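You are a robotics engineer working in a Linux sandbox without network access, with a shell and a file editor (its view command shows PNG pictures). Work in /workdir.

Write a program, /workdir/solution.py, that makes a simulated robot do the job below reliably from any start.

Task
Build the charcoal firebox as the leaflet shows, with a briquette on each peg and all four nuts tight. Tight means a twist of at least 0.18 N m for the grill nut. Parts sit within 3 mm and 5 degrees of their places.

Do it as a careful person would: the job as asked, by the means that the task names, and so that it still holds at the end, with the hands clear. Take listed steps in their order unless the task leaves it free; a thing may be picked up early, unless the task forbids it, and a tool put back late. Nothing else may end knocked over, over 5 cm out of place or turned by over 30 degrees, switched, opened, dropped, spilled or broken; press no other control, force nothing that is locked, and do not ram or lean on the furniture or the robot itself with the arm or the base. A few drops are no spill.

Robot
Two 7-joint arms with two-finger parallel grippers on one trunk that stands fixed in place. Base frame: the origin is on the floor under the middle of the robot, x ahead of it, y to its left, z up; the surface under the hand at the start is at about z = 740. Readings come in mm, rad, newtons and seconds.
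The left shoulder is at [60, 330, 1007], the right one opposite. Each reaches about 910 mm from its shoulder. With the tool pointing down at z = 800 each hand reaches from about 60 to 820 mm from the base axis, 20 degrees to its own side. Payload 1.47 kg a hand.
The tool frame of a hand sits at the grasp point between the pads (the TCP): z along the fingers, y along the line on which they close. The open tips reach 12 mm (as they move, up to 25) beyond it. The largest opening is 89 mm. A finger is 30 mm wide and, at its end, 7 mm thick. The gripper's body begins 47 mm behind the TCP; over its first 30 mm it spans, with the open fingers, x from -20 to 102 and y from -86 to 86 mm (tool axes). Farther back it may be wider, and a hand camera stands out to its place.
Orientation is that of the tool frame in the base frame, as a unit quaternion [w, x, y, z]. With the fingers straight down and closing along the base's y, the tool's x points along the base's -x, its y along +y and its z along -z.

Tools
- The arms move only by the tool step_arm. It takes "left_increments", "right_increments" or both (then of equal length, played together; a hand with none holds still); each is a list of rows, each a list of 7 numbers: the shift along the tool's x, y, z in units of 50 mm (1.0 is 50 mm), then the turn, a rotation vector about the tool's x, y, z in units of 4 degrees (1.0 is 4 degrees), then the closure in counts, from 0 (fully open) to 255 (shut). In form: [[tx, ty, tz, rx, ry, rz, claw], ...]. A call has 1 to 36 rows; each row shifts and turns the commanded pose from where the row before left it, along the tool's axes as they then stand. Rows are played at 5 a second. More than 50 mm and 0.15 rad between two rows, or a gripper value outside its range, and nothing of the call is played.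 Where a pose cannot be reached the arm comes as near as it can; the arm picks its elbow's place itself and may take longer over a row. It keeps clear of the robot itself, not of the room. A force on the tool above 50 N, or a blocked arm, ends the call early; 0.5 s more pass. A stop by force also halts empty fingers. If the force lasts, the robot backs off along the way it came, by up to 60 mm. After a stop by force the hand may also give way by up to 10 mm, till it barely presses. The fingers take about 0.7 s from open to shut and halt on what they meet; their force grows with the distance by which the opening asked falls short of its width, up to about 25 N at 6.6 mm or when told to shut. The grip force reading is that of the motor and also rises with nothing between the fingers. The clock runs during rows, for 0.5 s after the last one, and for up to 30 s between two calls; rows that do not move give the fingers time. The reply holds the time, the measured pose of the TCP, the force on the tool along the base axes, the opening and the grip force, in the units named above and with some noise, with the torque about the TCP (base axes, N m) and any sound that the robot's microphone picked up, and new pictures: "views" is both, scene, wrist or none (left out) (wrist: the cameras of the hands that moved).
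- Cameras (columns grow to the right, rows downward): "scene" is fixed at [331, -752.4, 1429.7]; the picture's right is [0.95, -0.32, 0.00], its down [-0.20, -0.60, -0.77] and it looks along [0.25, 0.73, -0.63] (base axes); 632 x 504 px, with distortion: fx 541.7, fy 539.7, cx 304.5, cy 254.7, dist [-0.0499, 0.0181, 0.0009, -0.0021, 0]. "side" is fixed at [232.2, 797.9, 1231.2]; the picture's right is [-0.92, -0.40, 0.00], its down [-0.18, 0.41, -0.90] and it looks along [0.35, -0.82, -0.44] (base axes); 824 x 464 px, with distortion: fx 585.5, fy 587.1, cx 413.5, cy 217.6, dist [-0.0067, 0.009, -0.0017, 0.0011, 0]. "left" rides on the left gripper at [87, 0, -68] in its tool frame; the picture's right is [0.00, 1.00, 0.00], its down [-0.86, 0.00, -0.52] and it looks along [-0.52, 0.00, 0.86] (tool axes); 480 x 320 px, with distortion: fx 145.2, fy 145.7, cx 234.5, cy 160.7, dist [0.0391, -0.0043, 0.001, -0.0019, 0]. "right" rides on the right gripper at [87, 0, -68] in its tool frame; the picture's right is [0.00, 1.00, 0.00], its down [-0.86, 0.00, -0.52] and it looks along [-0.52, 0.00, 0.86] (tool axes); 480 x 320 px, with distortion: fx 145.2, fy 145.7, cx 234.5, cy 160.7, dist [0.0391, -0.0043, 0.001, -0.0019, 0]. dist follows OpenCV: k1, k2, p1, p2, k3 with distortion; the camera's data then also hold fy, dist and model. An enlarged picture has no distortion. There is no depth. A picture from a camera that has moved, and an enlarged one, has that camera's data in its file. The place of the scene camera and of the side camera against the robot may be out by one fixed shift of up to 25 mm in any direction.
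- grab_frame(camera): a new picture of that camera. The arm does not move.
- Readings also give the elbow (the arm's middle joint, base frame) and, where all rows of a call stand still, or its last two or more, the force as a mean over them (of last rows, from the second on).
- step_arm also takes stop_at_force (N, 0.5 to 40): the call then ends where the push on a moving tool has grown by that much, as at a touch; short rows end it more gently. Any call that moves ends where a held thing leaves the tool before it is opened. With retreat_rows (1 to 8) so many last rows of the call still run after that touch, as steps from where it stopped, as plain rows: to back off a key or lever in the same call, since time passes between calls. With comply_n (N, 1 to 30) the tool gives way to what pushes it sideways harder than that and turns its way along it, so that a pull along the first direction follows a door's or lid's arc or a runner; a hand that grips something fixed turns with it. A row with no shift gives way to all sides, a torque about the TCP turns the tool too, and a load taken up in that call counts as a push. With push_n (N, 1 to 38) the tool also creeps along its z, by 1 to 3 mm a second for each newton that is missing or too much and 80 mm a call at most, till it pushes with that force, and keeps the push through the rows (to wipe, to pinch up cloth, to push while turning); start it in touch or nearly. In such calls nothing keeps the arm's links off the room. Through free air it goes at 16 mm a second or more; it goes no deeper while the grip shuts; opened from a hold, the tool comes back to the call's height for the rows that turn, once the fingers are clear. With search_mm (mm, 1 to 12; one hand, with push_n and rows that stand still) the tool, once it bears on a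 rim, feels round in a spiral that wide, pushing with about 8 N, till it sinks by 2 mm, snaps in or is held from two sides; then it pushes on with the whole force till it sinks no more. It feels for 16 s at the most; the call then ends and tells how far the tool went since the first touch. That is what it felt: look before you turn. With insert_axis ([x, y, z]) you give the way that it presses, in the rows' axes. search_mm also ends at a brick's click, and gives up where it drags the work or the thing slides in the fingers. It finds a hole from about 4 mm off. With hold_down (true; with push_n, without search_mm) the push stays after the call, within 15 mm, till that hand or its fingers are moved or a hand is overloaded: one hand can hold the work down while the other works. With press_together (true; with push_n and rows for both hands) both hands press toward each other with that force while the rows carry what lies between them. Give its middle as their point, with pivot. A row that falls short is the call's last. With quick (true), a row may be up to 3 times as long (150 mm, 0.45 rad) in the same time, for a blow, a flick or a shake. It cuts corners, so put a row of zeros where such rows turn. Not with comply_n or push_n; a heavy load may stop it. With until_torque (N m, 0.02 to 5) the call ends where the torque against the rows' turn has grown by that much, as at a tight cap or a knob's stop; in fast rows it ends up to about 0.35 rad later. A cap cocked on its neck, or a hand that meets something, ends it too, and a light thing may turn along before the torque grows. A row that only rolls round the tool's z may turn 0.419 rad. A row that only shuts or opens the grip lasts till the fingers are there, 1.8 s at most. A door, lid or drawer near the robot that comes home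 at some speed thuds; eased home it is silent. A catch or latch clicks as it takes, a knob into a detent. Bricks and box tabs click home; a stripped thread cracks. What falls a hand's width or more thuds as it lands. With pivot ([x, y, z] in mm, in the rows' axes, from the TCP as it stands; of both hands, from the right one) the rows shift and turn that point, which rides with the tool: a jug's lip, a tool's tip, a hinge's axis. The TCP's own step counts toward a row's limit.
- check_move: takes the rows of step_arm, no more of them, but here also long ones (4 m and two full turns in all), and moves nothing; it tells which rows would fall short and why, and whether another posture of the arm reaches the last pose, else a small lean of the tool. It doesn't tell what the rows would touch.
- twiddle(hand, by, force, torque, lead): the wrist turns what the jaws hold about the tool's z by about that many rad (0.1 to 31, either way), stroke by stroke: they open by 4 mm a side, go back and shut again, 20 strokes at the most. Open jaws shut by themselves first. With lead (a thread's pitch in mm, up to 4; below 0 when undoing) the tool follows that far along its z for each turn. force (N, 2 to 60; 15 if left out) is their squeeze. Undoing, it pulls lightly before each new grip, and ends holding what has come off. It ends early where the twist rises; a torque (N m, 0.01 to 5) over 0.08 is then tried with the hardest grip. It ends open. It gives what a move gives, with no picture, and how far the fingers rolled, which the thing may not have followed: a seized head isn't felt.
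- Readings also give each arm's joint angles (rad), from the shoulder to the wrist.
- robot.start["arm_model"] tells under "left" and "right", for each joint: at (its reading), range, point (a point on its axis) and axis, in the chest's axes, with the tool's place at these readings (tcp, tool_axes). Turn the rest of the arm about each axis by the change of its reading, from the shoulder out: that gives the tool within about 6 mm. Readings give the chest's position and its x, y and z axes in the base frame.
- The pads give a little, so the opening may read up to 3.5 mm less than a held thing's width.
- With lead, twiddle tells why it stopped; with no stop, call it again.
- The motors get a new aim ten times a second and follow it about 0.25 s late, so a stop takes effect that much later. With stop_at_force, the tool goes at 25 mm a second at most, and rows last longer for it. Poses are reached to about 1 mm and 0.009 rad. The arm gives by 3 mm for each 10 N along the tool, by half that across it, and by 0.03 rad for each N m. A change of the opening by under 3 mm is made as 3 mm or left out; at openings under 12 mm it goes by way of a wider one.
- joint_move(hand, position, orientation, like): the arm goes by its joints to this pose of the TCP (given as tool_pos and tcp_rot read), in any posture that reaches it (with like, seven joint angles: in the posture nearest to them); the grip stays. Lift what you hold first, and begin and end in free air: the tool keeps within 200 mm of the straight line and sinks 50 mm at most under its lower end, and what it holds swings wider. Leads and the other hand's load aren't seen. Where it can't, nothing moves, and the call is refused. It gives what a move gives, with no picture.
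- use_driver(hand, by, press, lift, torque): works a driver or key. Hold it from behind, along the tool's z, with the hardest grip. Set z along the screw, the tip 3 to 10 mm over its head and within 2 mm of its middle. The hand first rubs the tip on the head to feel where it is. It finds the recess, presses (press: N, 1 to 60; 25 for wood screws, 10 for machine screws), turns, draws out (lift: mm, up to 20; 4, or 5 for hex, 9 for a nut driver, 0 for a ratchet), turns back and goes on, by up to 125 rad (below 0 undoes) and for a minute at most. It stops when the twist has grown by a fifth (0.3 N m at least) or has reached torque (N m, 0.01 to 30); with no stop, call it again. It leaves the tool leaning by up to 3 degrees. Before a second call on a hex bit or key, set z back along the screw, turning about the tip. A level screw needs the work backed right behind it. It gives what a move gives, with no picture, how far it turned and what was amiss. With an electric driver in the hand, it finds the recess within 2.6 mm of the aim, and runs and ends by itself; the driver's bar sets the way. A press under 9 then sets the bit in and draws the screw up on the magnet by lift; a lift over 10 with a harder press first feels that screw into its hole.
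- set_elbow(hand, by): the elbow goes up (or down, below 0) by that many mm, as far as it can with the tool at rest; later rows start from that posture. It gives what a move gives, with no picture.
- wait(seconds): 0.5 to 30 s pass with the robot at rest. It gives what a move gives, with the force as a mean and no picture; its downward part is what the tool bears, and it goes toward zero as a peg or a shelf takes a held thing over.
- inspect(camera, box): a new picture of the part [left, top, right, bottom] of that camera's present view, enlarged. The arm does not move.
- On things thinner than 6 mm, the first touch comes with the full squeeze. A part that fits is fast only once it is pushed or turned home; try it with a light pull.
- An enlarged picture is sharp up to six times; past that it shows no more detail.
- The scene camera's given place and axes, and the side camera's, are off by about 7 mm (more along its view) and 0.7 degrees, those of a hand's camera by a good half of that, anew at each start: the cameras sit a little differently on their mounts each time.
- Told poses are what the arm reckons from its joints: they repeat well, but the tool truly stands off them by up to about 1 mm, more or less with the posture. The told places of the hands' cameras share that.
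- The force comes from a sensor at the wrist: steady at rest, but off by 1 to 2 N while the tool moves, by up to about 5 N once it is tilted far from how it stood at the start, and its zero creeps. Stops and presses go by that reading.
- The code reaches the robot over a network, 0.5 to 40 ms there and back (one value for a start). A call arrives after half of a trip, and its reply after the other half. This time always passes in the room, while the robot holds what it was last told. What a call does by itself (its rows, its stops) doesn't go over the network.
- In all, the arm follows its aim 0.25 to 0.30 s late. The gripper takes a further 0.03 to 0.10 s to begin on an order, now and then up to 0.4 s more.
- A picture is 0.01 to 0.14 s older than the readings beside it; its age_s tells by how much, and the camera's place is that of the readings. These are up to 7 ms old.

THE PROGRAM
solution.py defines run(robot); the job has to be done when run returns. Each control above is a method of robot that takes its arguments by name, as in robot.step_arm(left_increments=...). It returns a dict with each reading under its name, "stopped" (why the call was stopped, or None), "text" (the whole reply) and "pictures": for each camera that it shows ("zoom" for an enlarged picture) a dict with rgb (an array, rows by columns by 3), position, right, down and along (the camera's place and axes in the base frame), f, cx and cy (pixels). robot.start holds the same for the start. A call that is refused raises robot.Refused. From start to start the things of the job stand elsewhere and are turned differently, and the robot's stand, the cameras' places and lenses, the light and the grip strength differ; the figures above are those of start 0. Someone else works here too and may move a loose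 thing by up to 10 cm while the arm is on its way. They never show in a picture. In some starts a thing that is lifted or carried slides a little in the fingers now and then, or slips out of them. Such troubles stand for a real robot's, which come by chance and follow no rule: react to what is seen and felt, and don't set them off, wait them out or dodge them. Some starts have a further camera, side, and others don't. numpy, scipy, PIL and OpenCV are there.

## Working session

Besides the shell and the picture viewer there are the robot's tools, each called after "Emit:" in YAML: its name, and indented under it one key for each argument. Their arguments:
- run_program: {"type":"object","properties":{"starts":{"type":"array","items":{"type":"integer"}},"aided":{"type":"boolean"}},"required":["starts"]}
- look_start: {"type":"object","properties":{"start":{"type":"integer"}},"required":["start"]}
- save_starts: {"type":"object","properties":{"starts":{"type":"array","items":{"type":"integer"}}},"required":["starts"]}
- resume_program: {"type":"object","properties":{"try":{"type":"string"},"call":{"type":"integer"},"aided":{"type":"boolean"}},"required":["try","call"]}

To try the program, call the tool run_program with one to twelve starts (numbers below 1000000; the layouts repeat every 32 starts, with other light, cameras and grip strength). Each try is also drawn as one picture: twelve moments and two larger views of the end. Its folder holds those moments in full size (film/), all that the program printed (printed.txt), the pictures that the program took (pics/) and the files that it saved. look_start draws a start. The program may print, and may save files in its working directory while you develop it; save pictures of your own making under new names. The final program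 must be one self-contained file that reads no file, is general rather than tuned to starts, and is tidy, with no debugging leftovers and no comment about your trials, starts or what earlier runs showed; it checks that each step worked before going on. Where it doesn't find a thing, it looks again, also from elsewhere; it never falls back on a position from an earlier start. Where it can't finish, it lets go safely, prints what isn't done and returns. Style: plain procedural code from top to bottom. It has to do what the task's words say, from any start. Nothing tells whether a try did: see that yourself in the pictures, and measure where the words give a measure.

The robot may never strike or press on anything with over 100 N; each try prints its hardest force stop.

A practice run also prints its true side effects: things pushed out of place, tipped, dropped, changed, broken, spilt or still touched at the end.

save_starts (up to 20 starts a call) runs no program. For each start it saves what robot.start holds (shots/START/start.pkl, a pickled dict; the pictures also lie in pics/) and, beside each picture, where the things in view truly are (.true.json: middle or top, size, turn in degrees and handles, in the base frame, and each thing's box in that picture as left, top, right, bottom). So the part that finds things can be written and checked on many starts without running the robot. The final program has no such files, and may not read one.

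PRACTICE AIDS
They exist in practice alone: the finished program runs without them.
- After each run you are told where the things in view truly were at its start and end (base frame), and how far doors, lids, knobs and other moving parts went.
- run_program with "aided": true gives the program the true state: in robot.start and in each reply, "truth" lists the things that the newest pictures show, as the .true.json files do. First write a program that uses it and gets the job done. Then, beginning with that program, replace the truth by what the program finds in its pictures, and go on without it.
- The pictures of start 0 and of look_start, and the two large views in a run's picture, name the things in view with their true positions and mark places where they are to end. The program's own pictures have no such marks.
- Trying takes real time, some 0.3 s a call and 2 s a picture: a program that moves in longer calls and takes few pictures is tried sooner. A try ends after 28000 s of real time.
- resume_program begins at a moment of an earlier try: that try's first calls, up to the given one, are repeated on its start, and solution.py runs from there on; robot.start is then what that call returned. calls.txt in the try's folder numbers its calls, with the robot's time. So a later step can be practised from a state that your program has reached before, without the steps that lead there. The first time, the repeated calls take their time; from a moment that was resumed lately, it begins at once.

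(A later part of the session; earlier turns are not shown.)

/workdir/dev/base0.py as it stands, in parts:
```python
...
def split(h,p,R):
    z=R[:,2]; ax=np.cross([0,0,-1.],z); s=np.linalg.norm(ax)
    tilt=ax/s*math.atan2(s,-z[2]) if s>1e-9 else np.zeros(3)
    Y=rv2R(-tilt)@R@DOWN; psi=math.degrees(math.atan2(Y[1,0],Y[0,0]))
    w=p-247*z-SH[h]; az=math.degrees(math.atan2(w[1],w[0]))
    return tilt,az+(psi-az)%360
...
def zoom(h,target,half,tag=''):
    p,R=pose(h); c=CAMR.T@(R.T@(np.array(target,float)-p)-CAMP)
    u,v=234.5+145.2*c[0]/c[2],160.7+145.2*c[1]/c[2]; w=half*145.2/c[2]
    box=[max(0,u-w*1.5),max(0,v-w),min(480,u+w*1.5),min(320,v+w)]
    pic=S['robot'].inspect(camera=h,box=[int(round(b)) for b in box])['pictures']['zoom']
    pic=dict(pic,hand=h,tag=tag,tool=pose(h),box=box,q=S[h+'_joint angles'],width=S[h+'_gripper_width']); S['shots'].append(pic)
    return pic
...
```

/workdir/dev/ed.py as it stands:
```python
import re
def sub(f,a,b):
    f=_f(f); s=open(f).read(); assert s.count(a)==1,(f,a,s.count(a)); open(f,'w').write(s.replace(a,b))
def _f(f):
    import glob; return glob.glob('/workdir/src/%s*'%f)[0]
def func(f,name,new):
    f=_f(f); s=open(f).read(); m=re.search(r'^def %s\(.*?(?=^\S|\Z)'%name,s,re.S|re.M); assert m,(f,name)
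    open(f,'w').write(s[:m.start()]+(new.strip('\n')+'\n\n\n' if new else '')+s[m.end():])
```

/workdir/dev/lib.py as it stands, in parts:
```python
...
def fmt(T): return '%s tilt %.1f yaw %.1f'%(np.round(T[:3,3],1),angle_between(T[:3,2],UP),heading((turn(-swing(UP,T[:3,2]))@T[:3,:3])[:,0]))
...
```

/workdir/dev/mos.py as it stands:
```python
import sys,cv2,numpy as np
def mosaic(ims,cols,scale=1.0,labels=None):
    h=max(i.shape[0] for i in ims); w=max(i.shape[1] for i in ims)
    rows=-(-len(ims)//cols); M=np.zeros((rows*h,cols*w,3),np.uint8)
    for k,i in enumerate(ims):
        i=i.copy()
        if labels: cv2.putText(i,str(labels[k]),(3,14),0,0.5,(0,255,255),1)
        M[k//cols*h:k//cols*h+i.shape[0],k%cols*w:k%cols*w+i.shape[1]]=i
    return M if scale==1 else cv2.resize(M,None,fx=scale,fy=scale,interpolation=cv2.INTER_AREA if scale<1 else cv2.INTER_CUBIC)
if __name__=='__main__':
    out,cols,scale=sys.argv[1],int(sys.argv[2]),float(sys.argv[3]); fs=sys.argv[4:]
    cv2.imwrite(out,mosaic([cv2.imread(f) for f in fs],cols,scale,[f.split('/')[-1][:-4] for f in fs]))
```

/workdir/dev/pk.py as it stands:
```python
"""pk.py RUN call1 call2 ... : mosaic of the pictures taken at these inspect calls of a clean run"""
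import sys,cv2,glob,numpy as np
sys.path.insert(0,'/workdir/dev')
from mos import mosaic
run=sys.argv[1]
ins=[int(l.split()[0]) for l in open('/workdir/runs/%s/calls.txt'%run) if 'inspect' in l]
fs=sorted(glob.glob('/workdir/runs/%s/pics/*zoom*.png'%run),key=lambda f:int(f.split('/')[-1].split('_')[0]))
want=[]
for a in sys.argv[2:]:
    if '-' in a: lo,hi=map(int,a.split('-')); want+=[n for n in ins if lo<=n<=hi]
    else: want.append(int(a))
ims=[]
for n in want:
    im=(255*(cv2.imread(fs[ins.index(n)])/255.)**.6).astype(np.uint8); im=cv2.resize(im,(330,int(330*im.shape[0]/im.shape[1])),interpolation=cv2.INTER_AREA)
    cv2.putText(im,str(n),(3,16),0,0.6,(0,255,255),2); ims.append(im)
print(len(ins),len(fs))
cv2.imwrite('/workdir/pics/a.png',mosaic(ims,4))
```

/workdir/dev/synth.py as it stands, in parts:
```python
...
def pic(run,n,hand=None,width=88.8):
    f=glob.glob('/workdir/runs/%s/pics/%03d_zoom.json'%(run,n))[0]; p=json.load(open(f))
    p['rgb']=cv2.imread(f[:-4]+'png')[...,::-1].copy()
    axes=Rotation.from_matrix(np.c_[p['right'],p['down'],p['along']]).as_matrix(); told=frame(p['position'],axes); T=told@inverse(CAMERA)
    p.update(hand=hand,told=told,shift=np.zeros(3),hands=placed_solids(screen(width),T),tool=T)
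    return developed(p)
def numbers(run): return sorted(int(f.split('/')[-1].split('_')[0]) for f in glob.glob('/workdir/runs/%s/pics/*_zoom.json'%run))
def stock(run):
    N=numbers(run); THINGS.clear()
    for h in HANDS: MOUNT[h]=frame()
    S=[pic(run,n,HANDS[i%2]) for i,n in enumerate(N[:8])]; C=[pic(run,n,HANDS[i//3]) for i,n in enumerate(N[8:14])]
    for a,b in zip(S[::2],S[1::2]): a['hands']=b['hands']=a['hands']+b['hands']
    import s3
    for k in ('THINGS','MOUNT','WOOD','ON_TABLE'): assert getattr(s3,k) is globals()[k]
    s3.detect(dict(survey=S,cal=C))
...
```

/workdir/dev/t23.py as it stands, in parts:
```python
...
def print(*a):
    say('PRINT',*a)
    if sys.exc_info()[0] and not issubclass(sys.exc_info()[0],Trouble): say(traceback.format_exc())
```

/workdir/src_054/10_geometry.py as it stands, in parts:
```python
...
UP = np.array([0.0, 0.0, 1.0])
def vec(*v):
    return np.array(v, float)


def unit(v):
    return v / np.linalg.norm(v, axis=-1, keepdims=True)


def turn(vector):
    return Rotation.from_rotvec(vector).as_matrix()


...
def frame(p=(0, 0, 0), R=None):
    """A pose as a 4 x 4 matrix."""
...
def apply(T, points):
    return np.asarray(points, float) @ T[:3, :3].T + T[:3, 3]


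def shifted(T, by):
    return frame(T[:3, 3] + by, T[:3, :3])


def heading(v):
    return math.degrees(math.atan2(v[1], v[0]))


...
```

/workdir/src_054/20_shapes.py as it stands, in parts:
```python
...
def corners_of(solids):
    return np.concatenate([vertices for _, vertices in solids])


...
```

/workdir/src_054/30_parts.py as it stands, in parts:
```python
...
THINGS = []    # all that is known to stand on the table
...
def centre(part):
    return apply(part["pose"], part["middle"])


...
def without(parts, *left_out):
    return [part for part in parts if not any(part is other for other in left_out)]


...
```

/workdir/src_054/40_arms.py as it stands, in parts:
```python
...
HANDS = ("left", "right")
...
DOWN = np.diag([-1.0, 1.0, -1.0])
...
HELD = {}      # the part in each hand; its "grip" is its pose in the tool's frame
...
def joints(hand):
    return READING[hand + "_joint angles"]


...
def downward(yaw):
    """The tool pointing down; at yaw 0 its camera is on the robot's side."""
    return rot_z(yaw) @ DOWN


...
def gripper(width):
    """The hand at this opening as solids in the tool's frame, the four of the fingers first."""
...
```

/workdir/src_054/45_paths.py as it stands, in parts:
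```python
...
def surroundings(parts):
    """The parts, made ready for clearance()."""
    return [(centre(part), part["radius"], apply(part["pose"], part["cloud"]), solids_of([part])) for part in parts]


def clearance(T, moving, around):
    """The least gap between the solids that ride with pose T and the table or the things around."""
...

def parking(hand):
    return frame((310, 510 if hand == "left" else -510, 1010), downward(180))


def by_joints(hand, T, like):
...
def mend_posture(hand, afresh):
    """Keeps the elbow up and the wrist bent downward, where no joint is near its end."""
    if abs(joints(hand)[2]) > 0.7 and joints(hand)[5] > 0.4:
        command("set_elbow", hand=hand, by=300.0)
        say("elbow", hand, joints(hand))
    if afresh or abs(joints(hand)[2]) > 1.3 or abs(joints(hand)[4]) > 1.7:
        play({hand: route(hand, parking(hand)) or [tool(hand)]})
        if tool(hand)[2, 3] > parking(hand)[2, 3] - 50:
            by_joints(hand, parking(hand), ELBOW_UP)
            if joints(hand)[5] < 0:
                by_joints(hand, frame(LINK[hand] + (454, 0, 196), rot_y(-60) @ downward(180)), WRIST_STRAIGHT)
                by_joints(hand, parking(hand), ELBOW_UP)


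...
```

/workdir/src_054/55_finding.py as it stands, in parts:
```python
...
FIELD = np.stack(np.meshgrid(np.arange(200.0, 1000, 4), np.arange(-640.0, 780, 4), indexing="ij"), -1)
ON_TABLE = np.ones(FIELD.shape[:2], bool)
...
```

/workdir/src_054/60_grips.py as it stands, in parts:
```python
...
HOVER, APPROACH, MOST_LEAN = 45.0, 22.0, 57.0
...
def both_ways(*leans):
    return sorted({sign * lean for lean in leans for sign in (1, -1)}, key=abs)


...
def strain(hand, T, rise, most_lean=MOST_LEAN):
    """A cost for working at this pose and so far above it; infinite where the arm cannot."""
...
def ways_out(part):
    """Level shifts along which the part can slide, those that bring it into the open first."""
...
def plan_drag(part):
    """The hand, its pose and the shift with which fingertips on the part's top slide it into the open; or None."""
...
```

View /workdir/pics/a.png

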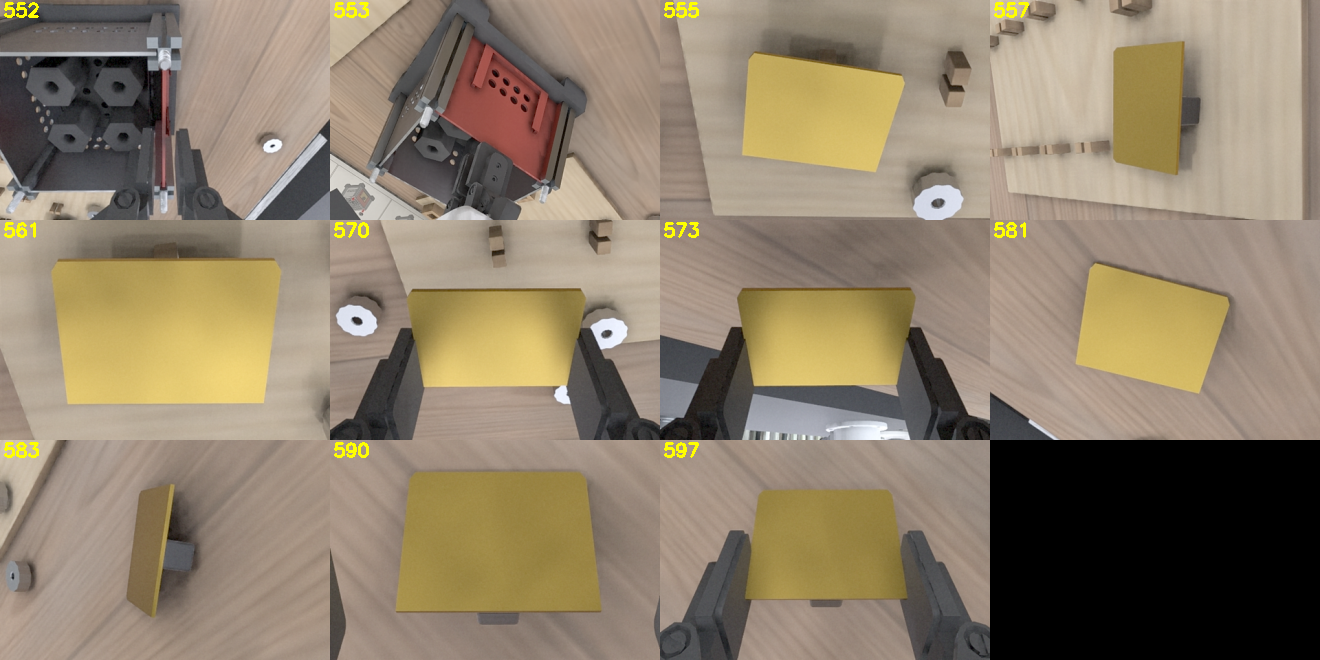

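```bash
cd /workdir
cat dev/lib.py | head -50; cat > /tmp/ext.py <<'E'
import sys; sys.path.insert(0,'/workdir/dev')
from synth import *
import io,contextlib
for r in (156,158,160,163,164,167):
    with contextlib.redirect_stdout(io.StringIO()):
        stock('054_start%d'%r)
    f=FIELD[ON_TABLE]; print(r,f.min(0),f.max(0),[(p['name'],np.round(centre(p))[:2]) for p in THINGS if p['name'] in('hearth','rack','board','cloth','leaflet')])
E
cd dev && timeout 550 python /tmp/ext.py 2>&1 | tail -8
```

```text
import sys,glob,pickle,json,time
sys.path.insert(0,'/workdir/dev')
from mos import mosaic
for _f in sorted(glob.glob("/workdir/src/*.py")): exec(compile(open(_f).read(),_f,'exec'))
np.set_printoptions(precision=2,suppress=True,linewidth=170)
def bright(rgb,g=0.6): return (255*(rgb[...,::-1]/255.)**g).astype(np.uint8)
def overlay(picture,parts,scale=1.0,label=None):
    im=cv2.resize(bright(picture['rgb']),None,fx=scale,fy=scale,interpolation=cv2.INTER_CUBIC)
    for part in parts:
        if not len(part['edges']): continue
        e=visible_edges(part,picture,blockers_of(part,picture,parts))
        for u in project(picture,apply(part['pose'],e[:,:3])):
            cv2.circle(im,tuple(np.round(((u+.5)*scale-.5)*16).astype(int)),9,(0,255,0) if part['colour']=='red' else (0,0,255),-1,cv2.LINE_AA,4)
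    if label: cv2.putText(im,label,(3,14),0,0.45,(0,255,255),1)
    return im
SHOWN=[]
def say(*a): print(*a)
def show(ims,cols=3,out='/workdir/pics/a.png',skip=()):
    if isinstance(ims,str):
        keep=list(THINGS); THINGS[:]=without(THINGS,*skip); SHOWN.extend(overlay(p,out,label=ims) for p in cols); THINGS[:]=keep
    else: cv2.imwrite(out,mosaic(ims,cols))
def fmt(T): return '%s tilt %.1f yaw %.1f'%(np.round(T[:3,3],1),angle_between(T[:3,2],UP),heading((turn(-swing(UP,T[:3,2]))@T[:3,:3])[:,0]))
LINK.update(left=vec(60,330,1007),right=vec(60,-330,1007))
NAMES={'cast iron hearth':'hearth','corner post':'post','draft slide':'slide','fire grate':'grate','hex briquette':'briquette'}
def surveys(): return sorted(glob.glob('/workdir/runs/009_*/survey.pkl')+glob.glob('/workdir/runs/010_*/survey.pkl'))
def load(f):
    D=pickle.load(open(f,'rb')); THINGS.clear()
    for h in HANDS: MOUNT[h]=frame()
    for p in D['survey']+D['cal']: developed(p)
    D['truth']=list({(t['name'],tuple(t['centre'])):dict(t,name=NAMES.get(t['name'],t['name'])) for t in D['truth']}.values())
    D['start']=f.split('start')[-1].split('/')[0]
    return D
def truthcal(D):
    H=[t for t in D['truth'] if t['name']=='hearth'][0]
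    h=thing('hearth',frame((*H['centre'][:2],740),rot_z(H['yaw'])))
    for p in D['cal']+D['survey']: p['shift']=np.zeros(3)
    fit([h],[doubt((30,30,.5),(.1,.1,10))],D['cal'],(16,12,8,6,4,2.5,1.5,1,1),mounts=True)
    return h,H
def ortho(pics,z=748,step=2.0,box=(230,1000,-620,760)):
    x,y=np.meshgrid(np.arange(box[1],box[0],-step),np.arange(box[3],box[2],-step),indexing='ij')
    P=np.stack([x,y,np.full_like(x,z)],-1); best=np.full(x.shape,1e9); out=np.zeros(x.shape+(3,),np.uint8)
    for p in pics:
        uv=project(p,P).astype(np.float32); d=np.linalg.norm(P[...,:2]-camera(p)[:2,3],axis=2); ok=inside(p,uv)&(d<best)
        out[ok]=cv2.remap(bright(p['rgb']),uv,None,cv2.INTER_LINEAR)[ok]; best[ok]=d[ok]
    return out
class _U(pickle.Unpickler):
    def persistent_load(self,i): return KINDS[i[0]][i[1]]
def keep(*a): pass
def case(f):
    D=_U(open(glob.glob(f if f[0] in './' else '/workdir/runs/'+f)[0],'rb')).load(); ON_TABLE[:]=D.get('ON_TABLE',True); THINGS[:]=D['THINGS']; HELD.clear(); HELD.update(D['HELD']); MOUNT.update(D['MOUNT']); READING.clear(); READING.update(D['READING']); WOOD.update(D['WOOD']); CLAW.update(D['CLAW']); LINK['lenses']=D['lenses']
156 [ 228. -628.] [936. 728.] [('leaflet', array([982.,  -6.])), ('cloth', array([647., 578.])), ('hearth', array([696.,  -1.])), ('rack', array([684., 261.])), ('board', array([ 684., -249.]))]
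158 [ 224. -628.] [936. 764.] [('leaflet', array([934., -14.])), ('cloth', array([602., 642.])), ('hearth', array([542.,  74.])), ('rack', array([635., 310.])), ('board', array([ 616., -190.]))]
160 [ 224. -628.] [936. 736.] [('leaflet', array([942.,  24.])), ('cloth', array([603., 574.])), ('hearth', array([638.,  15.])), ('rack', array([635., 261.])), ('board', array([ 639., -268.]))]
163 [ 224. -628.] [936. 764.] [('leaflet', array([934., 106.])), ('cloth', array([602., 666.])), ('hearth', array([626., 121.])), ('rack', array([635., 361.])), ('board', array([ 635., -149.]))]
164 [ 224. -628.] [936. 692.] [('leaflet', array([926., -32.])), ('cloth', array([599., 533.])), ('hearth', array([594., -29.])), ('rack', array([635., 211.])), ('board', array([ 622., -287.]))]
167 [ 224. -628.] [936. 680.] [('leaflet', array([974., -46.])), ('cloth', array([643., 527.])), ('hearth', array([682., -26.])), ('rack', array([683., 211.])), ('board', array([ 685., -299.]))]
```

```bash
cd /workdir && cat runs/054_start163/printed.txt | cut -c1-150 | head -30; grep -c . runs/054_start163/calls.txt; grep -n -v 'step_arm\|inspect\|set_elbow' runs/054_start163/calls.txt | tail; tail -1 runs/054_start163/calls.txt; ls runs/054_start163/film
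```

```text
Looking again, as the grill is not where it was.
Looking again, as the grill is not where it was.
Looking again, as the grill is not where it was.
Not done: grill, nut, nut, nut, nut.
969
569:569 846.5 s joint_move
603:603 899.3 s joint_move
830:830 1353.3 s joint_move
913:913 1514.3 s joint_move
969 1618.7 s step_arm
00_0s.png
01_71s.png
02_104s.png
03_170s.png
04_269s.png
05_373s.png
06_570s.png
07_743s.png
08_925s.png
09_1153s.png
10_1350s.png
11_1619s.png
```

```bash
cd /workdir && cat > dev/where.py <<'E'
"""where.py RUN lo hi : tool pose at the inspect calls of a clean run"""
import sys; sys.path.insert(0,'/workdir/dev')
from synth import *
run=sys.argv[1]; lo,hi=int(sys.argv[2]),int(sys.argv[3])
ins=[int(l.split()[0]) for l in open('/workdir/runs/%s/calls.txt'%run) if 'inspect' in l]
for c,n in zip(ins,numbers(run)):
    if lo<=c<=hi: print(c,n,fmt(pic(run,n)['tool']@frame(R=DOWN)))
E
cd dev; python where.py 054_start167 555 616; python - <<'E'
import json,glob
print(open(sorted(glob.glob('/workdir/runs/054_start167/pics/*zoom.json'))[50]).read()[:600])
E
grep -h -c reposture ../runs/045_*/log.txt | tr '\n' ' '
```

```text
555 606 [612.7 288.4 895.3] tilt 14.5 yaw -179.6
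557 608 [534.8 364.3 843.4] tilt 47.6 yaw 76.3
561 613 [595.6 290.6 821.9] tilt 0.5 yaw 170.9
570 622 [595.9 290.  827. ] tilt 0.5 yaw 171.4
573 625 [402.3 102.7 797.1] tilt 25.0 yaw -135.6
581 633 [444.5 124.5 877.3] tilt 29.7 yaw -122.9
583 635 [293.5  86.3 824.2] tilt 49.1 yaw 136.7
590 643 [393.   94.4 811.3] tilt 39.8 yaw -135.3
597 650 [392.8  94.4 815.5] tilt 39.9 yaw -135.5
606 660 [263.5 481.3 979.4] tilt 15.5 yaw 179.9
608 662 [322.2 381.2 980.2] tilt 15.8 yaw 179.9
610 664 [382.8 471.5 979.8] tilt 15.8 yaw 180.0
612 666 [ 403.9  469.2 1049.6] tilt 16.1 yaw -180.0
613 667 [ 412.9  -89.7 1051.2] tilt 15.6 yaw 179.9
615 670 [ 664.4  450.9 1049.4] tilt 15.9 yaw -180.0
616 671 [ 673.5  -99.7 1052.4] tilt 15.8 yaw 180.0
{"position": [728.5, 179.3, 1137.5], "right": [-0.0025, -1.0, 0.0009], "down": [-0.9659, 0.0026, 0.2592], "along": [-0.2592, -0.0002, -0.9659], "f": 296.9, "cx": 237.9, "cy": 250.2, "age_s": 0.037}
5 3 1 5 3 5 3 3 52 4 5 0 
```

```bash
cd /workdir && for r in runs/045_start13[2-9] runs/045_start14[1-2] runs/042_*; do awk -v r=$r '/ shut /{h=1} / seat | plan |look around|look everywhere/{h=0} / elbow /{e=$0} /reposture/{ if(h) print r, $0; }' $r/log.txt; done | cut -c1-170 | head -40; echo; grep -B3 -A3 -m3 reposture runs/045_start132/log.txt | cut -c1-200
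```

```text
runs/045_start135  127  217.7 reposture right [-0.126, -0.641, -0.396, 2.436, -0.237, 1.318, -0.389]
runs/045_start135  714 1096.7 reposture left [-0.126, -0.644, -0.393, 2.438, -0.241, 1.316, -0.387]
runs/045_start141  586  870.8 reposture left [-0.126, -0.646, -0.393, 2.442, -0.243, 1.312, -0.382]
runs/042_start122  114  184.2 reposture right [-2.695, 0.902, 2.381, 2.403, -0.571, 1.497, -0.037]
runs/042_start123  496  746.9 reposture left [-0.127, -0.642, -0.393, 2.436, -0.239, 1.318, -0.386]
runs/042_start124  162  247.8 reposture right [-0.127, -0.646, -0.393, 2.442, -0.243, 1.312, -0.384]
runs/042_start124  281  439.8 reposture left [-0.127, -0.641, -0.393, 2.436, -0.237, 1.314, -0.386]
runs/042_start127  752 1099.9 reposture left [-0.127, -0.646, -0.393, 2.442, -0.239, 1.311, -0.387]
runs/042_start129  420  606.5 reposture right [-0.126, -0.646, -0.391, 2.442, -0.243, 1.312, -0.382]
runs/042_start131  566  854.8 reposture left [-1.897, 0.873, 2.002, 2.077, 2.368, -1.536, -2.812]
runs/042_start131  567  854.8 reposture left [-1.897, 0.873, 2.002, 2.077, 2.368, -1.536, -2.812]
runs/042_start131  568  854.8 reposture left [-1.897, 0.873, 2.002, 2.077, 2.368, -1.536, -2.812]
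runs/042_start131  571  858.8 reposture left [-2.044, 0.616, 1.932, 2.04, 2.557, -1.379, -3.058]
runs/042_start131  572  858.8 reposture left [-2.044, 0.616, 1.932, 2.04, 2.557, -1.379, -3.058]
runs/042_start131  573  858.8 reposture left [-2.044, 0.616, 1.932, 2.04, 2.557, -1.379, -3.058]
runs/042_start131  577  862.9 reposture left [-2.035, 0.618, 1.923, 2.032, 2.557, -1.386, -3.061]
runs/042_start131  578  862.9 reposture left [-2.035, 0.618, 1.923, 2.032, 2.557, -1.386, -3.061]
runs/042_start131  579  862.9 reposture left [-2.035, 0.618, 1.923, 2.032, 2.557, -1.386, -3.061]
runs/042_start131  582  866.5 reposture left [-2.037, 0.618, 1.925, 2.033, 2.557, -1.386, -3.063]
runs/042_start131  583  866.5 reposture left [-2.037, 0.618, 1.925, 2.033, 2.557, -1.386, -3.063]
runs/042_start131  584  866.5 reposture left [-2.037, 0.618, 1.925, 2.033, 2.557, -1.386, -3.063]
runs/042_start131  588  870.7 reposture left [-2.019, 0.649, 1.939, 2.042, 2.531, -1.403, -3.023]
runs/042_start131  589  870.7 reposture left [-2.019, 0.649, 1.939, 2.042, 2.531, -1.403, -3.023]
runs/042_start131  590  870.7 reposture left [-2.019, 0.649, 1.939, 2.042, 2.531, -1.403, -3.023]
runs/042_start131  593  874.4 reposture left [-2.011, 0.653, 1.927, 2.035, 2.531, -1.407, -3.025]
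runs/042_start131  594  874.4 reposture left [-2.011, 0.653, 1.927, 2.035, 2.531, -1.407, -3.025]
runs/042_start131  595  874.4 reposture left [-2.011, 0.653, 1.927, 2.035, 2.531, -1.407, -3.025]
runs/042_start131  599  879.1 reposture left [-2.025, 0.649, 1.937, 2.044, 2.534, -1.4, -3.023]
runs/042_start131  600  879.1 reposture left [-2.025, 0.649, 1.937, 2.044, 2.534, -1.4, -3.023]
runs/042_start131  601  879.1 reposture left [-2.025, 0.649, 1.937, 2.044, 2.534, -1.4, -3.023]
runs/042_start131  604  883.6 reposture left [-2.011, 0.651, 1.932, 2.037, 2.532, -1.405, -3.016]
runs/042_start131  605  883.6 reposture left [-2.011, 0.651, 1.932, 2.037, 2.532, -1.405, -3.016]
runs/042_start131  606  883.6 reposture left [-2.011, 0.651, 1.932, 2.037, 2.532, -1.405, -3.016]
runs/042_start131  612  902.2 reposture left [-0.126, -0.642, -0.394, 2.44, -0.239, 1.312, -0.384]

 167  280.9 seat briquette 0.45 0.7 1.9
 167  280.9 STEP 3 briquette
 167  280.9 STATE advance briquette
 171  293.6 reposture right [-0.131, -0.646, -0.387, 2.443, -0.241, 1.311, -0.38]
 173  296.7 there briquette 0.66 0.42
 173  296.7 refit briquette [0.66, 0.65, 0.65, 0.64, 0.66] [-0.2 -0.5 -1.9] [ 654.9 -345.   745.8] tilt 0.2 yaw 33.2
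 173  296.7 plan briquette right 0.9 47.0 [ 654.7 -345.   791.2] tilt 0.2 yaw -176.8 hearth [560.3  -6.8 832. ] tilt 0.0 yaw -124.4
--
 517  785.3 seat front panel 0.55 0.5 0.2
 517  785.3 STEP 14 slide
 517  785.3 STATE advance slide
 521  800.8 reposture left [-0.126, -0.641, -0.396, 2.435, -0.237, 1.318, -0.387]
 523  803.6 there slide 0.7 0.42
 523  803.6 refit slide [0.7, 0.7, 0.7, 0.7, 0.7] [-1.3  0.1  0.3] [518.  210.5 749. ] tilt 64.9 yaw 79.5
 523  803.6 plan slide left 49.0 78.0 [555.8 203.5 776.4] tilt 19.9 yaw 169.5 slide's stand [568.6 255.1 794.3] tilt 45.0 yaw -180.0
--
 550  842.0 STATE advance slide
 551  843.4 TEXT right hand out of reach, approached as far as the arm can: row 1
 551  843.4 elbow right [1.164, 0.408, -0.665, 1.801, 1.159, 0.803, 1.016]
 556  855.3 reposture left [0.688, 0.803, -1.983, 2.063, -2.417, -1.492, 1.628]
 557  858.8 reposture left [0.0, -0.703, 0.002, 2.51, -0.023, 0.286, 0.021]
 558  860.6 reposture left [-0.129, -0.648, -0.394, 2.443, -0.239, 1.311, -0.389]
 560  863.3 there slide 0.73 0.42
```

```bash
cd /workdir && python - <<'E'
import sys; sys.path.insert(0,'dev')
from ed import *
sub('45','''def parking(hand):
    return frame((310, 510 if hand == "left" else -510, 1010), downward(180))''','''def parking(hand):
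    """Where a hand is out of the other's way; a load stays well within the table's edges."""
    x, y = (440, 450) if hand in HELD else (310, 510)
    return frame((x, y if hand == "left" else -y, 1010), downward(180))''')
sub('45','''    if afresh or abs(joints(hand)[2]) > 1.3 or abs(joints(hand)[4]) > 1.7:''','''    if afresh or hand not in HELD and (abs(joints(hand)[2]) > 1.3 or abs(joints(hand)[4]) > 1.7):''')
E
cd dev; python where.py 054_start163 600 680 | cut -c1-60 | tr '\n' ';'; cd ..; python dev/pk.py 054_start163 625-690
```

```text
600 652 [488.2 339.1 862.2] tilt 45.3 yaw -76.6;606 658 [552.  406.  855.8] tilt 6.0 yaw -179.7;614 666 [551.8 405.2 860. ] tilt 5.9 yaw -179.7;618 670 [441.7  69.7 899.6] tilt 4.8 yaw -168.5;619 671 [ 455.2 -102.8 1005.4] tilt 43.9 yaw 138.6;630 683 [447.9  70.6 879.2] tilt 4.4 yaw -168.5;631 684 [ 455.3 -103.  1005.4] tilt 43.9 yaw 138.6;633 686 [ 691.4 -230.1  895.4] tilt 41.0 yaw -90.3;635 688 [ 640.9 -100.9  945.2] tilt 15.8 yaw -85.5;639 692 [691.3 -96.8 828.2] tilt 0.2 yaw -89.9;647 700 [691.6 -96.1 832.1] tilt 0.1 yaw -89.9;652 705 [533.8  86.2 917.5] tilt 0.6 yaw -78.4;653 706 [ 398.1  175.1 1075.9] tilt 39.8 yaw -54.8;662 716 [535.3  86.2 921.6] tilt 0.7 yaw -78.5;663 717 [ 398.2  174.5 1075.8] tilt 39.9 yaw -54.9;666 720 [ 519.8  168.9 1087.6] tilt 19.7 yaw -61.9;669 723 [ 457.    14.3 1077.9] tilt 25.4 yaw -23.3;671 725 [ 479.4  100.2 1037.7] tilt 17.4 yaw 85.5;673 727 [508.1 212.3 996.6] tilt 38.6 yaw 124.2;675 729 [398.3 138.6 979.7] tilt 15.6 yaw -179.6;678 732 [457.3  37.9 980.6] tilt 15.6 yaw -180.0;680 734 [517.9 129.1 979.5] tilt 15.7 yaw 179.8;288 288
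```

View /workdir/pics/a.png

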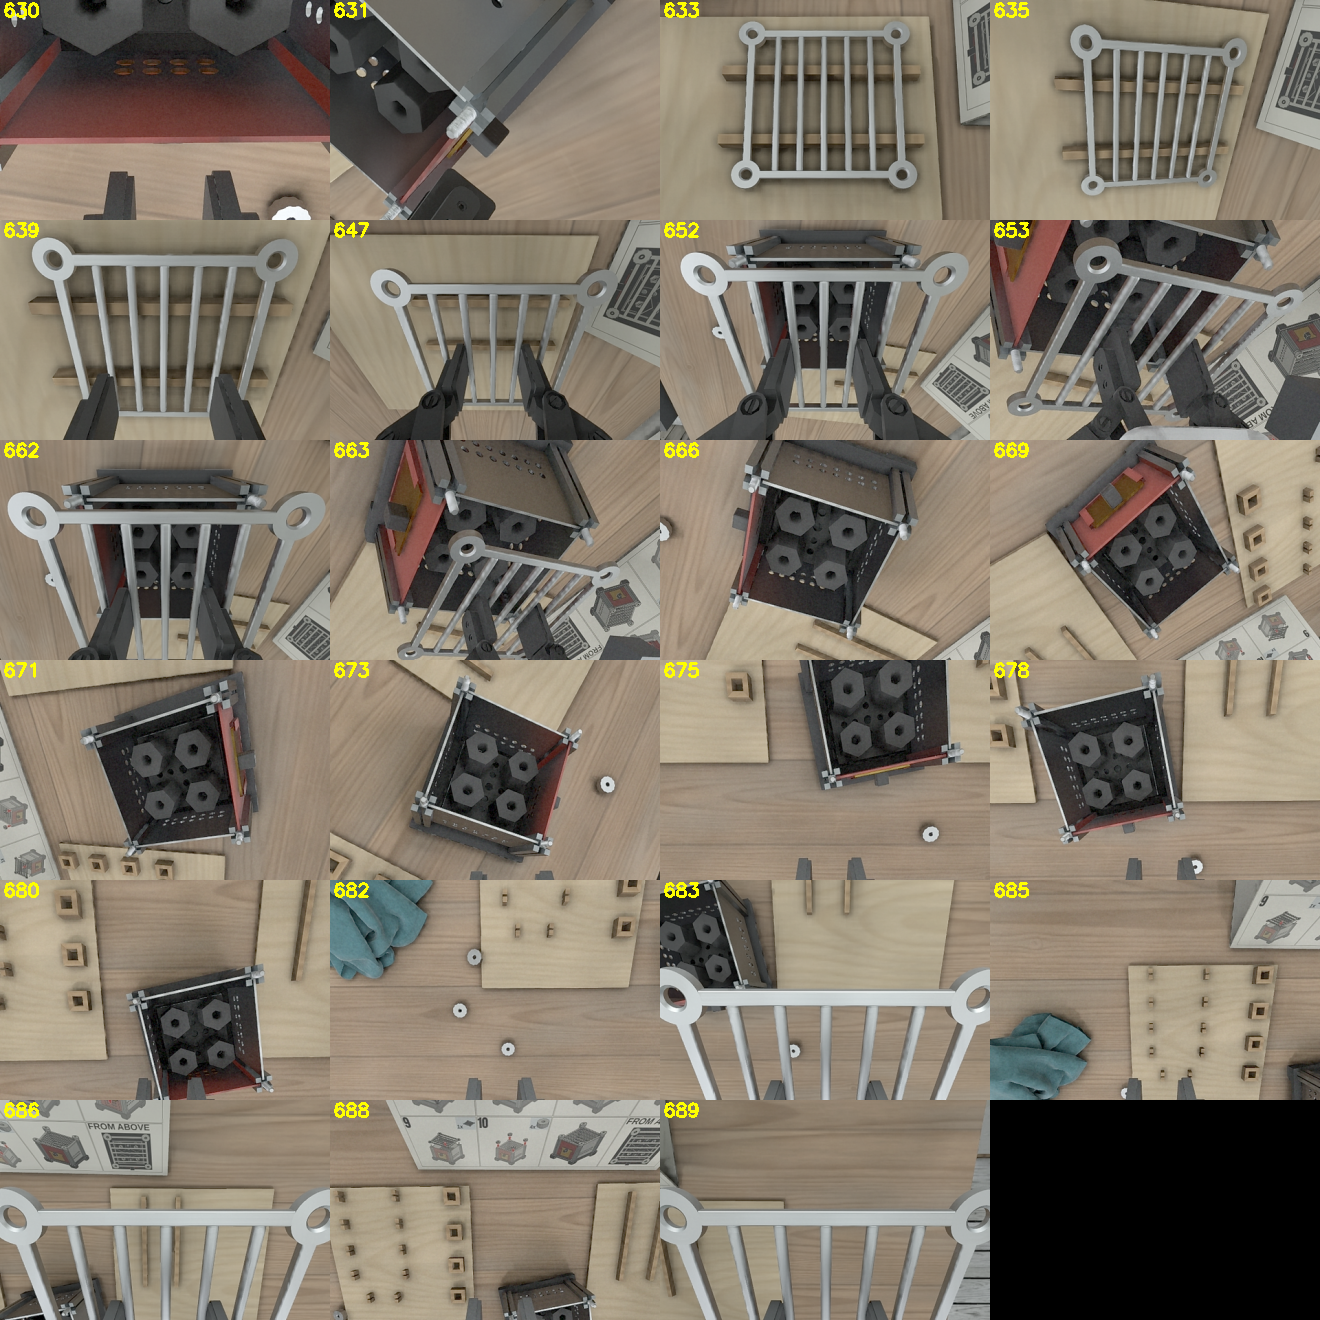

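```bash
cd /workdir && cat dev/t_mc.py; echo ------; cat dev/t22.py; echo ------; cat dev/t23.py; echo -----; cat dev/t21.py; cat dev/go.sh
```

```text
from lib import *
import lib, multiprocessing as mp, sys
lib.say=lambda *a: None
lib.show=lambda *a: None
STATES=sorted(glob.glob('/workdir/runs/045_*/state_*.pkl'))
def state_for(run,name):
    n=[l.split()[0] for l in open(run+'/log.txt') if 'STATE advance '+name in l][0]
    return run+'/state_%04d.pkl'%int(n)
def one(k):
    rng=np.random.default_rng(k); name=sys.argv[1]; run=sorted(glob.glob('/workdir/runs/045_start*'))[k%12]
    case(state_for(run,name)); part=loose(name)[0]; forget(part)
    tilts={'nut':[0,180,90],'slide':[65,-90],'briquette':[0,90]}[name]; tilt=tilts[k//12%len(tilts)]
    for _ in range(500):
        R=rot_z(rng.uniform(0,360))@(rot_y(tilt) if name=='briquette' else rot_x(tilt))
        side=rot_z(90*rng.integers(4))@vec(rng.uniform(-85,85),-75-part['radius']*.6-rng.uniform(0,25),0)
        spot=apply(hearth()['pose'],side); part['pose']=resting(name,R,spot,TABLE)
        part['pose']=shifted(part['pose'],landing(part,np.zeros((1,3)),relief(TABLE))[0])
        if corners(part)[:,2].min()<749 and distances(apply(part['pose'],part['cloud']),solids_of(THINGS)).min()>-0.5: break
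    THINGS.append(part); goals=options_at(part,hearth(),STEPS[len(built())][1],ENTRY[name]+APPROACH); t=time.time()
    if plan_move(part,goals): return tilt,'direct',0
    if any_move(part): return tilt,'any',0
    t=time.time(); d=plan_drag(part)
    return tilt,'drag' if d else 'NONE',round(time.time()-t,1),np.round(centre(part)),np.round(side)
if __name__=='__main__':
    with mp.Pool(2) as P: R=P.map(one,range(int(sys.argv[2])),2)
    import collections; print(sorted(collections.Counter(r[:2] for r in R).items()), max(r[2] for r in R))
    for r in R:
        if r[1]=='NONE': print(r)
------

import os,re
_loose,_put_in=loose,put_in
def loose(*names): return [p for p in _loose(*names) if not p.get('parked')]
DROPS=[0]; RNG=[None]
def put_in(hand,goal):
    if goal['base'] is not hearth(): return _put_in(hand,goal)
    part=HELD[hand]; rng=RNG[0]
    seat=goal['base']['pose']@goal['place']
    check_room(hand,seat); make_room(hand,seat[:3,3]); DROPS[0]+=1
    say('READY',part['name'],fmt(part['pose']))
    tall=solids_of(named('post')+named('side panel')+named('front panel')+named('cloth')+named('leaflet'))
    for _ in range(400):
        spot=vec(rng.uniform(380,640),rng.uniform(-250,450),rng.uniform(830,930))
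        T=frame(spot,tool(hand)[:3,:3]); low=vec(*spot[:2],775)
        if spot[0]>FIELD[ON_TABLE][:,0].min()+130 and distances(low[None],tall).min()>45+part['radius'] and can_reach(hand,T,30) and route(hand,T): break
    make_room(hand,spot); travel({hand:T},exactly=False)
    a=rng.uniform(0,360); v=rot_z(a)@vec(rng.uniform(0,25),0,0); v[0]=abs(v[0])
    HELD.pop(hand); CLAW[hand]=float(np.clip(round((FULL_OPENING-part['width']-rng.uniform(4,14))/.35),0,255))
    play({hand:[shifted(T,v*k) for k in (1,2)]}); command('wait',seconds=1.0)
    part['pose']=shifted(part['pose'],v)
    say('DROP',part['name'],np.round(centre(part)))
    raise Lost('it was dropped',part)
def run(robot):
    start=int(re.findall(r'start(\d+)',os.getcwd())[-1]) if re.findall(r'start(\d+)',os.getcwd()) else int(abs(robot.start['left_tool_pos'][0])*10)
    RNG[0]=np.random.default_rng(start)
    chest = vec(*robot.start["chest position"])
    LINK.update(robot=robot, left=chest + (60, 330, 0), right=chest + (60, -330, 0), lenses=robot.start["pictures"])
    READING.update(robot.start); CLAW.update(left=0.0, right=0.0)
    try:
        attempt(take_stock,*SURVEYS[0])
        for _ in range(3):
            if free_pull() is not None: attempt(draw_hearth_near)
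        t0=READING['t']
        for name,until in PLAN:
            place=[p for n,p in STEPS if n==name][start%4 if name in ('nut','briquette') else 0]
            for p in sorted(_loose(name),key=lambda p:centre(p)[0])[1:]: p['parked']=True
            while READING['t']-t0<until:
                n=DROPS[0]; SETBACKS.clear()
                for tries in range(1,9):
                    attempt(advance,name,place)
                    if DROPS[0]>n: break
                    if tries%5==0: attempt(look_everywhere,name)
                say('RESULT',name,DROPS[0]>n,tries)
                if DROPS[0]==n: break
    except Exception:
        say(traceback.format_exc()); keep('crash')
    builtins.print(' '.join('%s:%s'%(l.split()[3][:2],l.split()[-1] if 'True' in l else 'FAIL') for l in open('log.txt') if 'RESULT' in l))
def print(*a):
    say('PRINT',*a)
    if sys.exc_info()[0] and not issubclass(sys.exc_info()[0],Trouble): say(traceback.format_exc())
PLAN=[('nut',380),('slide',680)]
------

import os,re
def run(robot):
    chest = vec(*robot.start["chest position"])
    LINK.update(robot=robot, left=chest + (60, 330, 0), right=chest + (60, -330, 0), lenses=robot.start["pictures"])
    READING.update(robot.start); CLAW.update(left=0.0, right=0.0)
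    out=[]
    try:
        attempt(take_stock,*SURVEYS[0])
        for name in ('nut','nut','nut','slide'):
            parts=sorted(loose(name),key=lambda p:centre(p)[0])
            part=next(p for p in parts if not p.get('done')); part['done']=True
            hand=nearer_hand(part)
            attempt(examine,hand,part,None)
            c0=centre(part); R0=part['pose'][:3,:3].copy()
            ok=attempt(drag_clear,part); c1=centre(part)
            ok2=attempt(examine,hand,part,None)
            say('RESULT',name,ok,ok2,'tilt',round(angle_between(R0[:,2],UP)),'planned',np.round(c1-c0),'found',np.round(centre(part)-c0),'tilt',round(angle_between(part['pose'][:3,2],UP)))
    except Exception:
        say(traceback.format_exc()); keep('crash')
    builtins.print(''.join(l for l in open('log.txt') if 'RESULT' in l))
def print(*a):
    say('PRINT',*a)
    if sys.exc_info()[0] and not issubclass(sys.exc_info()[0],Trouble): say(traceback.format_exc())
-----

import random
def in_slot(p): return p['pose'][2,2]>0.99 and any(misfit(p,b['pose']@s)[0]<6 for b,s in free_slots(p['name'],p))
def drop_test(mode,rng):
    SETBACKS.clear()
    cands=[p for p in loose('side panel','front panel') if in_slot(p) and centre(p)[0]<790]
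    part=min(cands,key=lambda p:centre(p)[0]+rng.uniform(0,120)); name=part['name']; goals=ways_back(part)
    plan=plan_move(part,goals); hand=plan['hand']
    pics=examine(hand,part,plan['start']@plan['way']['taking']); plan=plan_move(part,goals,[hand]); take(part,plan,pics)
    if mode=='table':
        spot=free_spot(part)+(rng.uniform(-20,60),rng.uniform(-30,30),0); park(OTHER[hand])
        T=tool(hand); travel({hand:frame((spot[0],spot[1],T[2,3]),rot_z(rng.uniform(-40,40))@rot_x(rng.uniform(-8,8))@T[:3,:3])})
    elif mode=='above': travel({hand:shifted(tool(hand),vec(rng.uniform(-4,4),rng.uniform(-4,4),rng.uniform(-15,40)))})
    else: travel({hand:shifted(tool(hand),vec(rng.uniform(-40,10),rng.uniform(-30,40),rng.uniform(60,90)))})
    T=tool(hand); play({hand:[frame(T[:3,3],rot_y(rng.uniform(-7,7))@rot_x(rng.uniform(-7,7))@T[:3,:3])]})
    set_opening(hand,30); command('wait',seconds=1.0); HELD.pop(hand); forget(part); say('DROP',mode,name,np.round(centre(part)))
    attempt(rise); attempt(find_again,part)
    for tries in range(7):
        bad=[p for p in loose('side panel','front panel') if not in_slot(p)]
        gone=[n for n in ('side panel','front panel') if missing(n)>0]
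        if not bad and not gone: print('RESCUED',mode,name,tries); return True
        dump('rescue')
        if bad: attempt(move,bad[0],ways_back(bad[0]))
        else: attempt(look_everywhere,gone[0])
    print('FAILED',mode,name); return False
def run(robot):
    chest = vec(*robot.start["chest position"]); robot.start.setdefault('pictures',{})
    LINK.update(robot=robot, left=chest + (60, 330, 0), right=chest + (60, -330, 0), lenses=robot.start["pictures"])
    READING.update(robot.start); CLAW.update(left=0.0, right=0.0)
    rng=random.Random(int(sum(robot.start['left_tool_pos'])*10))
    try:
        any(attempt(take_stock,*m) for m in SURVEYS)
        for mode in MODES:
            if not drop_test(mode,rng): break
    except Exception:
        say(traceback.format_exc()); keep('crash'); builtins.print(traceback.format_exc()[-400:])
#!/bin/sh
# go.sh LAST [run call] : build a logged test that stops once LAST parts are in; with run+call it resumes there
cd /workdir; f=None
if [ -n "$2" ]; then d=$(ls -d runs/$2*); f=$(printf "'%s/state_%04d.pkl'" /workdir/$d $3); fi
echo "RESUME,LAST=$f,$1" > dev/cfg.py; dev/build.sh dev/dbg.py dev/cfg.py $EXTRA
```

```bash
cd /workdir && cat >> src/60_grips.py <<'E'
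def plan_push(part):
    """The hand, its pose and the shift with which shut fingertips behind the part push it into the open; or None."""
    points, fingers = apply(part["pose"], part["cloud"]), gripper(0)
    everything, others = surroundings(THINGS), surroundings(without(THINGS, part))
    heights = np.arange(points[:, 2].min() + 3.5, points[:, 2].max() - 2.5, 3.0)[:4]
    for shift in ways_out(part)[:12]:
        ahead, stances = unit(shift), []
        for height, yaw, lean in itertools.product(heights, range(0, 360, 90), both_ways(0, 20, 35, 50)):
            R, met = turn(math.radians(lean) * ahead) @ downward(heading(shift) + yaw), points[points[:, 2] > height]
            behind = met.mean(0) - ahead * (((met.mean(0) - met) @ ahead).max() + 20)
            tips = corners_of(fingers) @ R.T
            tip = tips[tips[:, 2] < tips[:, 2].min() + 0.5].mean(0)
            for hand, aside in itertools.product(HANDS, (0, 4, -4)):
                T = frame(vec(*behind[:2], height) + aside * np.cross(ahead, UP) - tip, R)
                stances.append((strain(hand, T, HOVER) + 2 * height + abs(aside) + 0.05 * (yaw % 180), hand, T))
        for cost, hand, T in sorted(stances, key=lambda stance: stance[0]):
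            if cost + strain(hand, shifted(T, shift), HOVER) < math.inf \
                    and all(clearance(shifted(T, up * UP), fingers, everything) > 1.5 for up in (0, 25)) \
                    and all(clearance(shifted(T, s * shift), fingers, others) > 1.5 for s in np.linspace(1, 0.1, 8)):
                return hand, T, shift
    return None


E
python - <<'E'
s=open('/workdir/dev/t_mc.py').read()
s=s.replace("""    t=time.time(); d=plan_drag(part)
    return tilt,'drag' if d else 'NONE',round(time.time()-t,1),np.round(centre(part)),np.round(side)""","""    d=plan_drag(part) if 'plan_drag' in globals() else None; t=time.time(); p=plan_push(part)
    return tilt,('drag' if d else '')+('push' if p else '') or 'NONE',round(time.time()-t,1),np.round(centre(part)),np.round(side),p and (p[0],fmt(p[1]@frame(R=DOWN)),np.round(p[2]))""")
s=s.replace("if r[1]=='NONE': print(r)","if len(r)>3: print(r)")
open('/workdir/dev/t_mc.py','w').write(s)
E
tail -c 200 src/60_grips.py | head -5; nproc; cd dev; timeout 560 python t_mc.py nut 108 2>&1 | cut -c1-220 | tail -40
```

```text
 1.5 for up in (0, 25)) \
                    and all(clearance(shifted(T, s * shift), fingers, others) > 1.5 for s in np.linspace(1, 0.1, 8)):
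                return hand, T, shift
    return None

2
```

```bash
cd /workdir/dev && (OMP_NUM_THREADS=1 OPENBLAS_NUM_THREADS=1 timeout 2400 python t_mc.py nut 72 > /tmp/mc_nut.txt 2>&1 &) ; sleep 420; cut -c1-220 /tmp/mc_nut.txt | tail -40; ps aux | grep t_mc | head -5
```

```text
[((0, 'NONE'), 1), ((0, 'direct'), 17), ((0, 'drag'), 1), ((0, 'dragpush'), 5), ((90, 'NONE'), 1), ((90, 'any'), 3), ((90, 'direct'), 4), ((90, 'drag'), 8), ((90, 'dragpush'), 8), ((180, 'NONE'), 4), ((180, 'any'), 11), 
(0, 'dragpush', 1.1, array([538., 175., 755.]), array([-104.,   13.,    0.]), ('left', '[572.3 169.3 783.6] tilt 50.0 yaw 60.0', array([-39.,  22.,   0.])))
(0, 'dragpush', 0.5, array([595., -23., 747.]), array([88., 39.,  0.]), ('right', '[565.1 -41.1 767.4] tilt 35.0 yaw -170.0', array([118.,  21.,   0.])))
(0, 'drag', 11.2, array([447., -51., 747.]), array([  3., -91.,   0.]), None)
(0, 'NONE', 6.5, array([653., 230., 747.]), array([-47.,  89.,   0.]), None)
(0, 'dragpush', 4.1, array([ 570., -122.,  747.]), array([87., 56.,  0.]), ('right', '[ 602.4 -140.1  767.5] tilt 50.0 yaw 180.0', array([-120.,    0.,    0.])))
(180, 'dragpush', 0.7, array([592.,  55., 747.]), array([-88.,  53.,   0.]), ('left', '[562.2  72.9 770.4] tilt 35.0 yaw 170.0', array([118., -21.,   0.])))
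(180, 'dragpush', 4.5, array([473., 155., 747.]), array([-90., -53.,   0.]), ('left', '[506.2 167.5 767.4] tilt 35.0 yaw 180.0', array([-80.,   0.,   0.])))
(180, 'drag', 11.1, array([444., -58., 747.]), array([ 10., -93.,   0.]), None)
(180, 'drag', 8.4, array([635.,   9., 747.]), array([-11., 100.,   0.]), None)
(180, 'NONE', 7.2, array([644., 163., 747.]), array([-30.,  89.,   0.]), None)
(180, 'dragpush', 0.6, array([ 617., -115.,  747.]), array([ 70., 100.,   0.]), ('right', '[ 590.1 -137.8  767.4] tilt 35.0 yaw -160.0', array([42., 15.,  0.])))
(180, 'NONE', 7.9, array([623.,  61., 747.]), array([-60.,  89.,   0.]), None)
(90, 'dragpush', 0.5, array([ 537., -135.,  753.]), array([106.,  12.,   0.]), ('right', '[ 570.3 -142.4  768.7] tilt 20.0 yaw 180.0', array([-120.,    0.,    0.])))
(90, 'dragpush', 10.4, array([421., 113., 753.]), array([ -52., -109.,    0.]), ('right', '[426.2 148.4 764.5] tilt 50.0 yaw -130.0', array([-29., -34.,   0.])))
(90, 'drag', 8.4, array([652.,   7., 753.]), array([ 74., 102.,   0.]), None)
(90, 'drag', 13.7, array([430., -13., 753.]), array([-64., -92.,   0.]), None)
(90, 'drag', 10.6, array([628., -63., 753.]), array([-3., 90.,  0.]), None)
(90, 'dragpush', 1.6, array([632., 102., 753.]), array([-99.,  69.,   0.]), ('left', '[607.5 119.6 770.4] tilt 35.0 yaw 150.0', array([ 69., -40.,   0.])))
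(90, 'dragpush', 0.6, array([591.,  89., 753.]), array([96., 29.,  0.]), ('right', '[559.2  71.9 767.4] tilt 35.0 yaw -170.0', array([118.,  21.,   0.])))
(90, 'dragpush', 0.7, array([569., 154., 753.]), array([-92.,  21.,   0.]), ('left', '[541.1 163.5 770.4] tilt 35.0 yaw 170.0', array([118., -21.,   0.])))
(90, 'dragpush', 1.5, array([647.,  42., 753.]), array([90., 69.,  0.]), ('right', '[616.8  26.6 767.4] tilt 35.0 yaw -170.0', array([79., 14.,  0.])))
(90, 'drag', 13.9, array([448.,  41., 753.]), array([ -44., -100.,    0.]), None)
(0, 'dragpush', 0.8, array([ 593., -127.,  747.]), array([94., 67.,  0.]), ('right', '[ 570.9 -154.3  773.4] tilt 35.0 yaw -150.0', array([69., 40.,  0.])))
(0, 'dragpush', 4.0, array([565.,  88., 747.]), array([-89.,  30.,   0.]), ('left', '[531.8  96.6 770.4] tilt 35.0 yaw 180.0', array([80.,  0.,  0.])))
(180, 'drag', 10.0, array([554.,  43., 747.]), array([-89.,  42.,   0.]), None)
(180, 'drag', 7.0, array([658., 204., 747.]), array([-80.,  94.,   0.]), None)
(180, 'NONE', 6.8, array([652., 135., 747.]), array([48., 90.,  0.]), None)
(180, 'dragpush', 2.2, array([489., 198., 747.]), array([-92., -58.,   0.]), ('left', '[519.6 211.7 767.4] tilt 35.0 yaw -170.0', array([-79., -14.,   0.])))
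(180, 'NONE', 9.2, array([612., -87., 747.]), array([44., 89.,  0.]), None)
(180, 'drag', 8.9, array([630., -64., 747.]), array([65., 93.,  0.]), None)
(90, 'drag', 11.7, array([611., 122., 753.]), array([-48.,  91.,   0.]), None)
(90, 'drag', 7.6, array([666.,  53., 753.]), array([ 71., 108.,   0.]), None)
(90, 'drag', 13.0, array([625., -87., 753.]), array([21., 89.,  0.]), None)
(90, 'NONE', 10.2, array([654., 186., 753.]), array([-2., 91.,  0.]), None)
(90, 'drag', 10.6, array([637.,  79., 753.]), array([-29.,  99.,   0.]), None)
(90, 'dragpush', 0.9, array([652., 197., 753.]), array([-62., 102.,   0.]), ('left', '[635.4 226.2 773.4] tilt 35.0 yaw 140.0', array([ 34., -29.,   0.])))
(90, 'dragpush', 10.9, array([ 582., -100.,  759.]), array([100.,  44.,   0.]), ('right', '[549.4 -95.7 785.1] tilt 50.0 yaw -120.0', array([ 39., -23.,   0.])))
agent    19558  0.0  0.0   4320  2612 ?        S    08:42   0:00 grep t_mc
```

```bash
cd /workdir && ls -d runs/03[89]* runs/040* runs/041*; for r in runs/039* runs/040*; do grep -n "DROP table" $r/log.txt | head -1 | sed "s|^|$r |"; done
```

```text
runs/038_start96
runs/038_start97
runs/038_start98
runs/038_start99
runs/039_start96
runs/040_start96
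runs/041_start100
runs/041_start101
runs/041_start96
runs/041_start97
runs/041_start98
runs/041_start99
```

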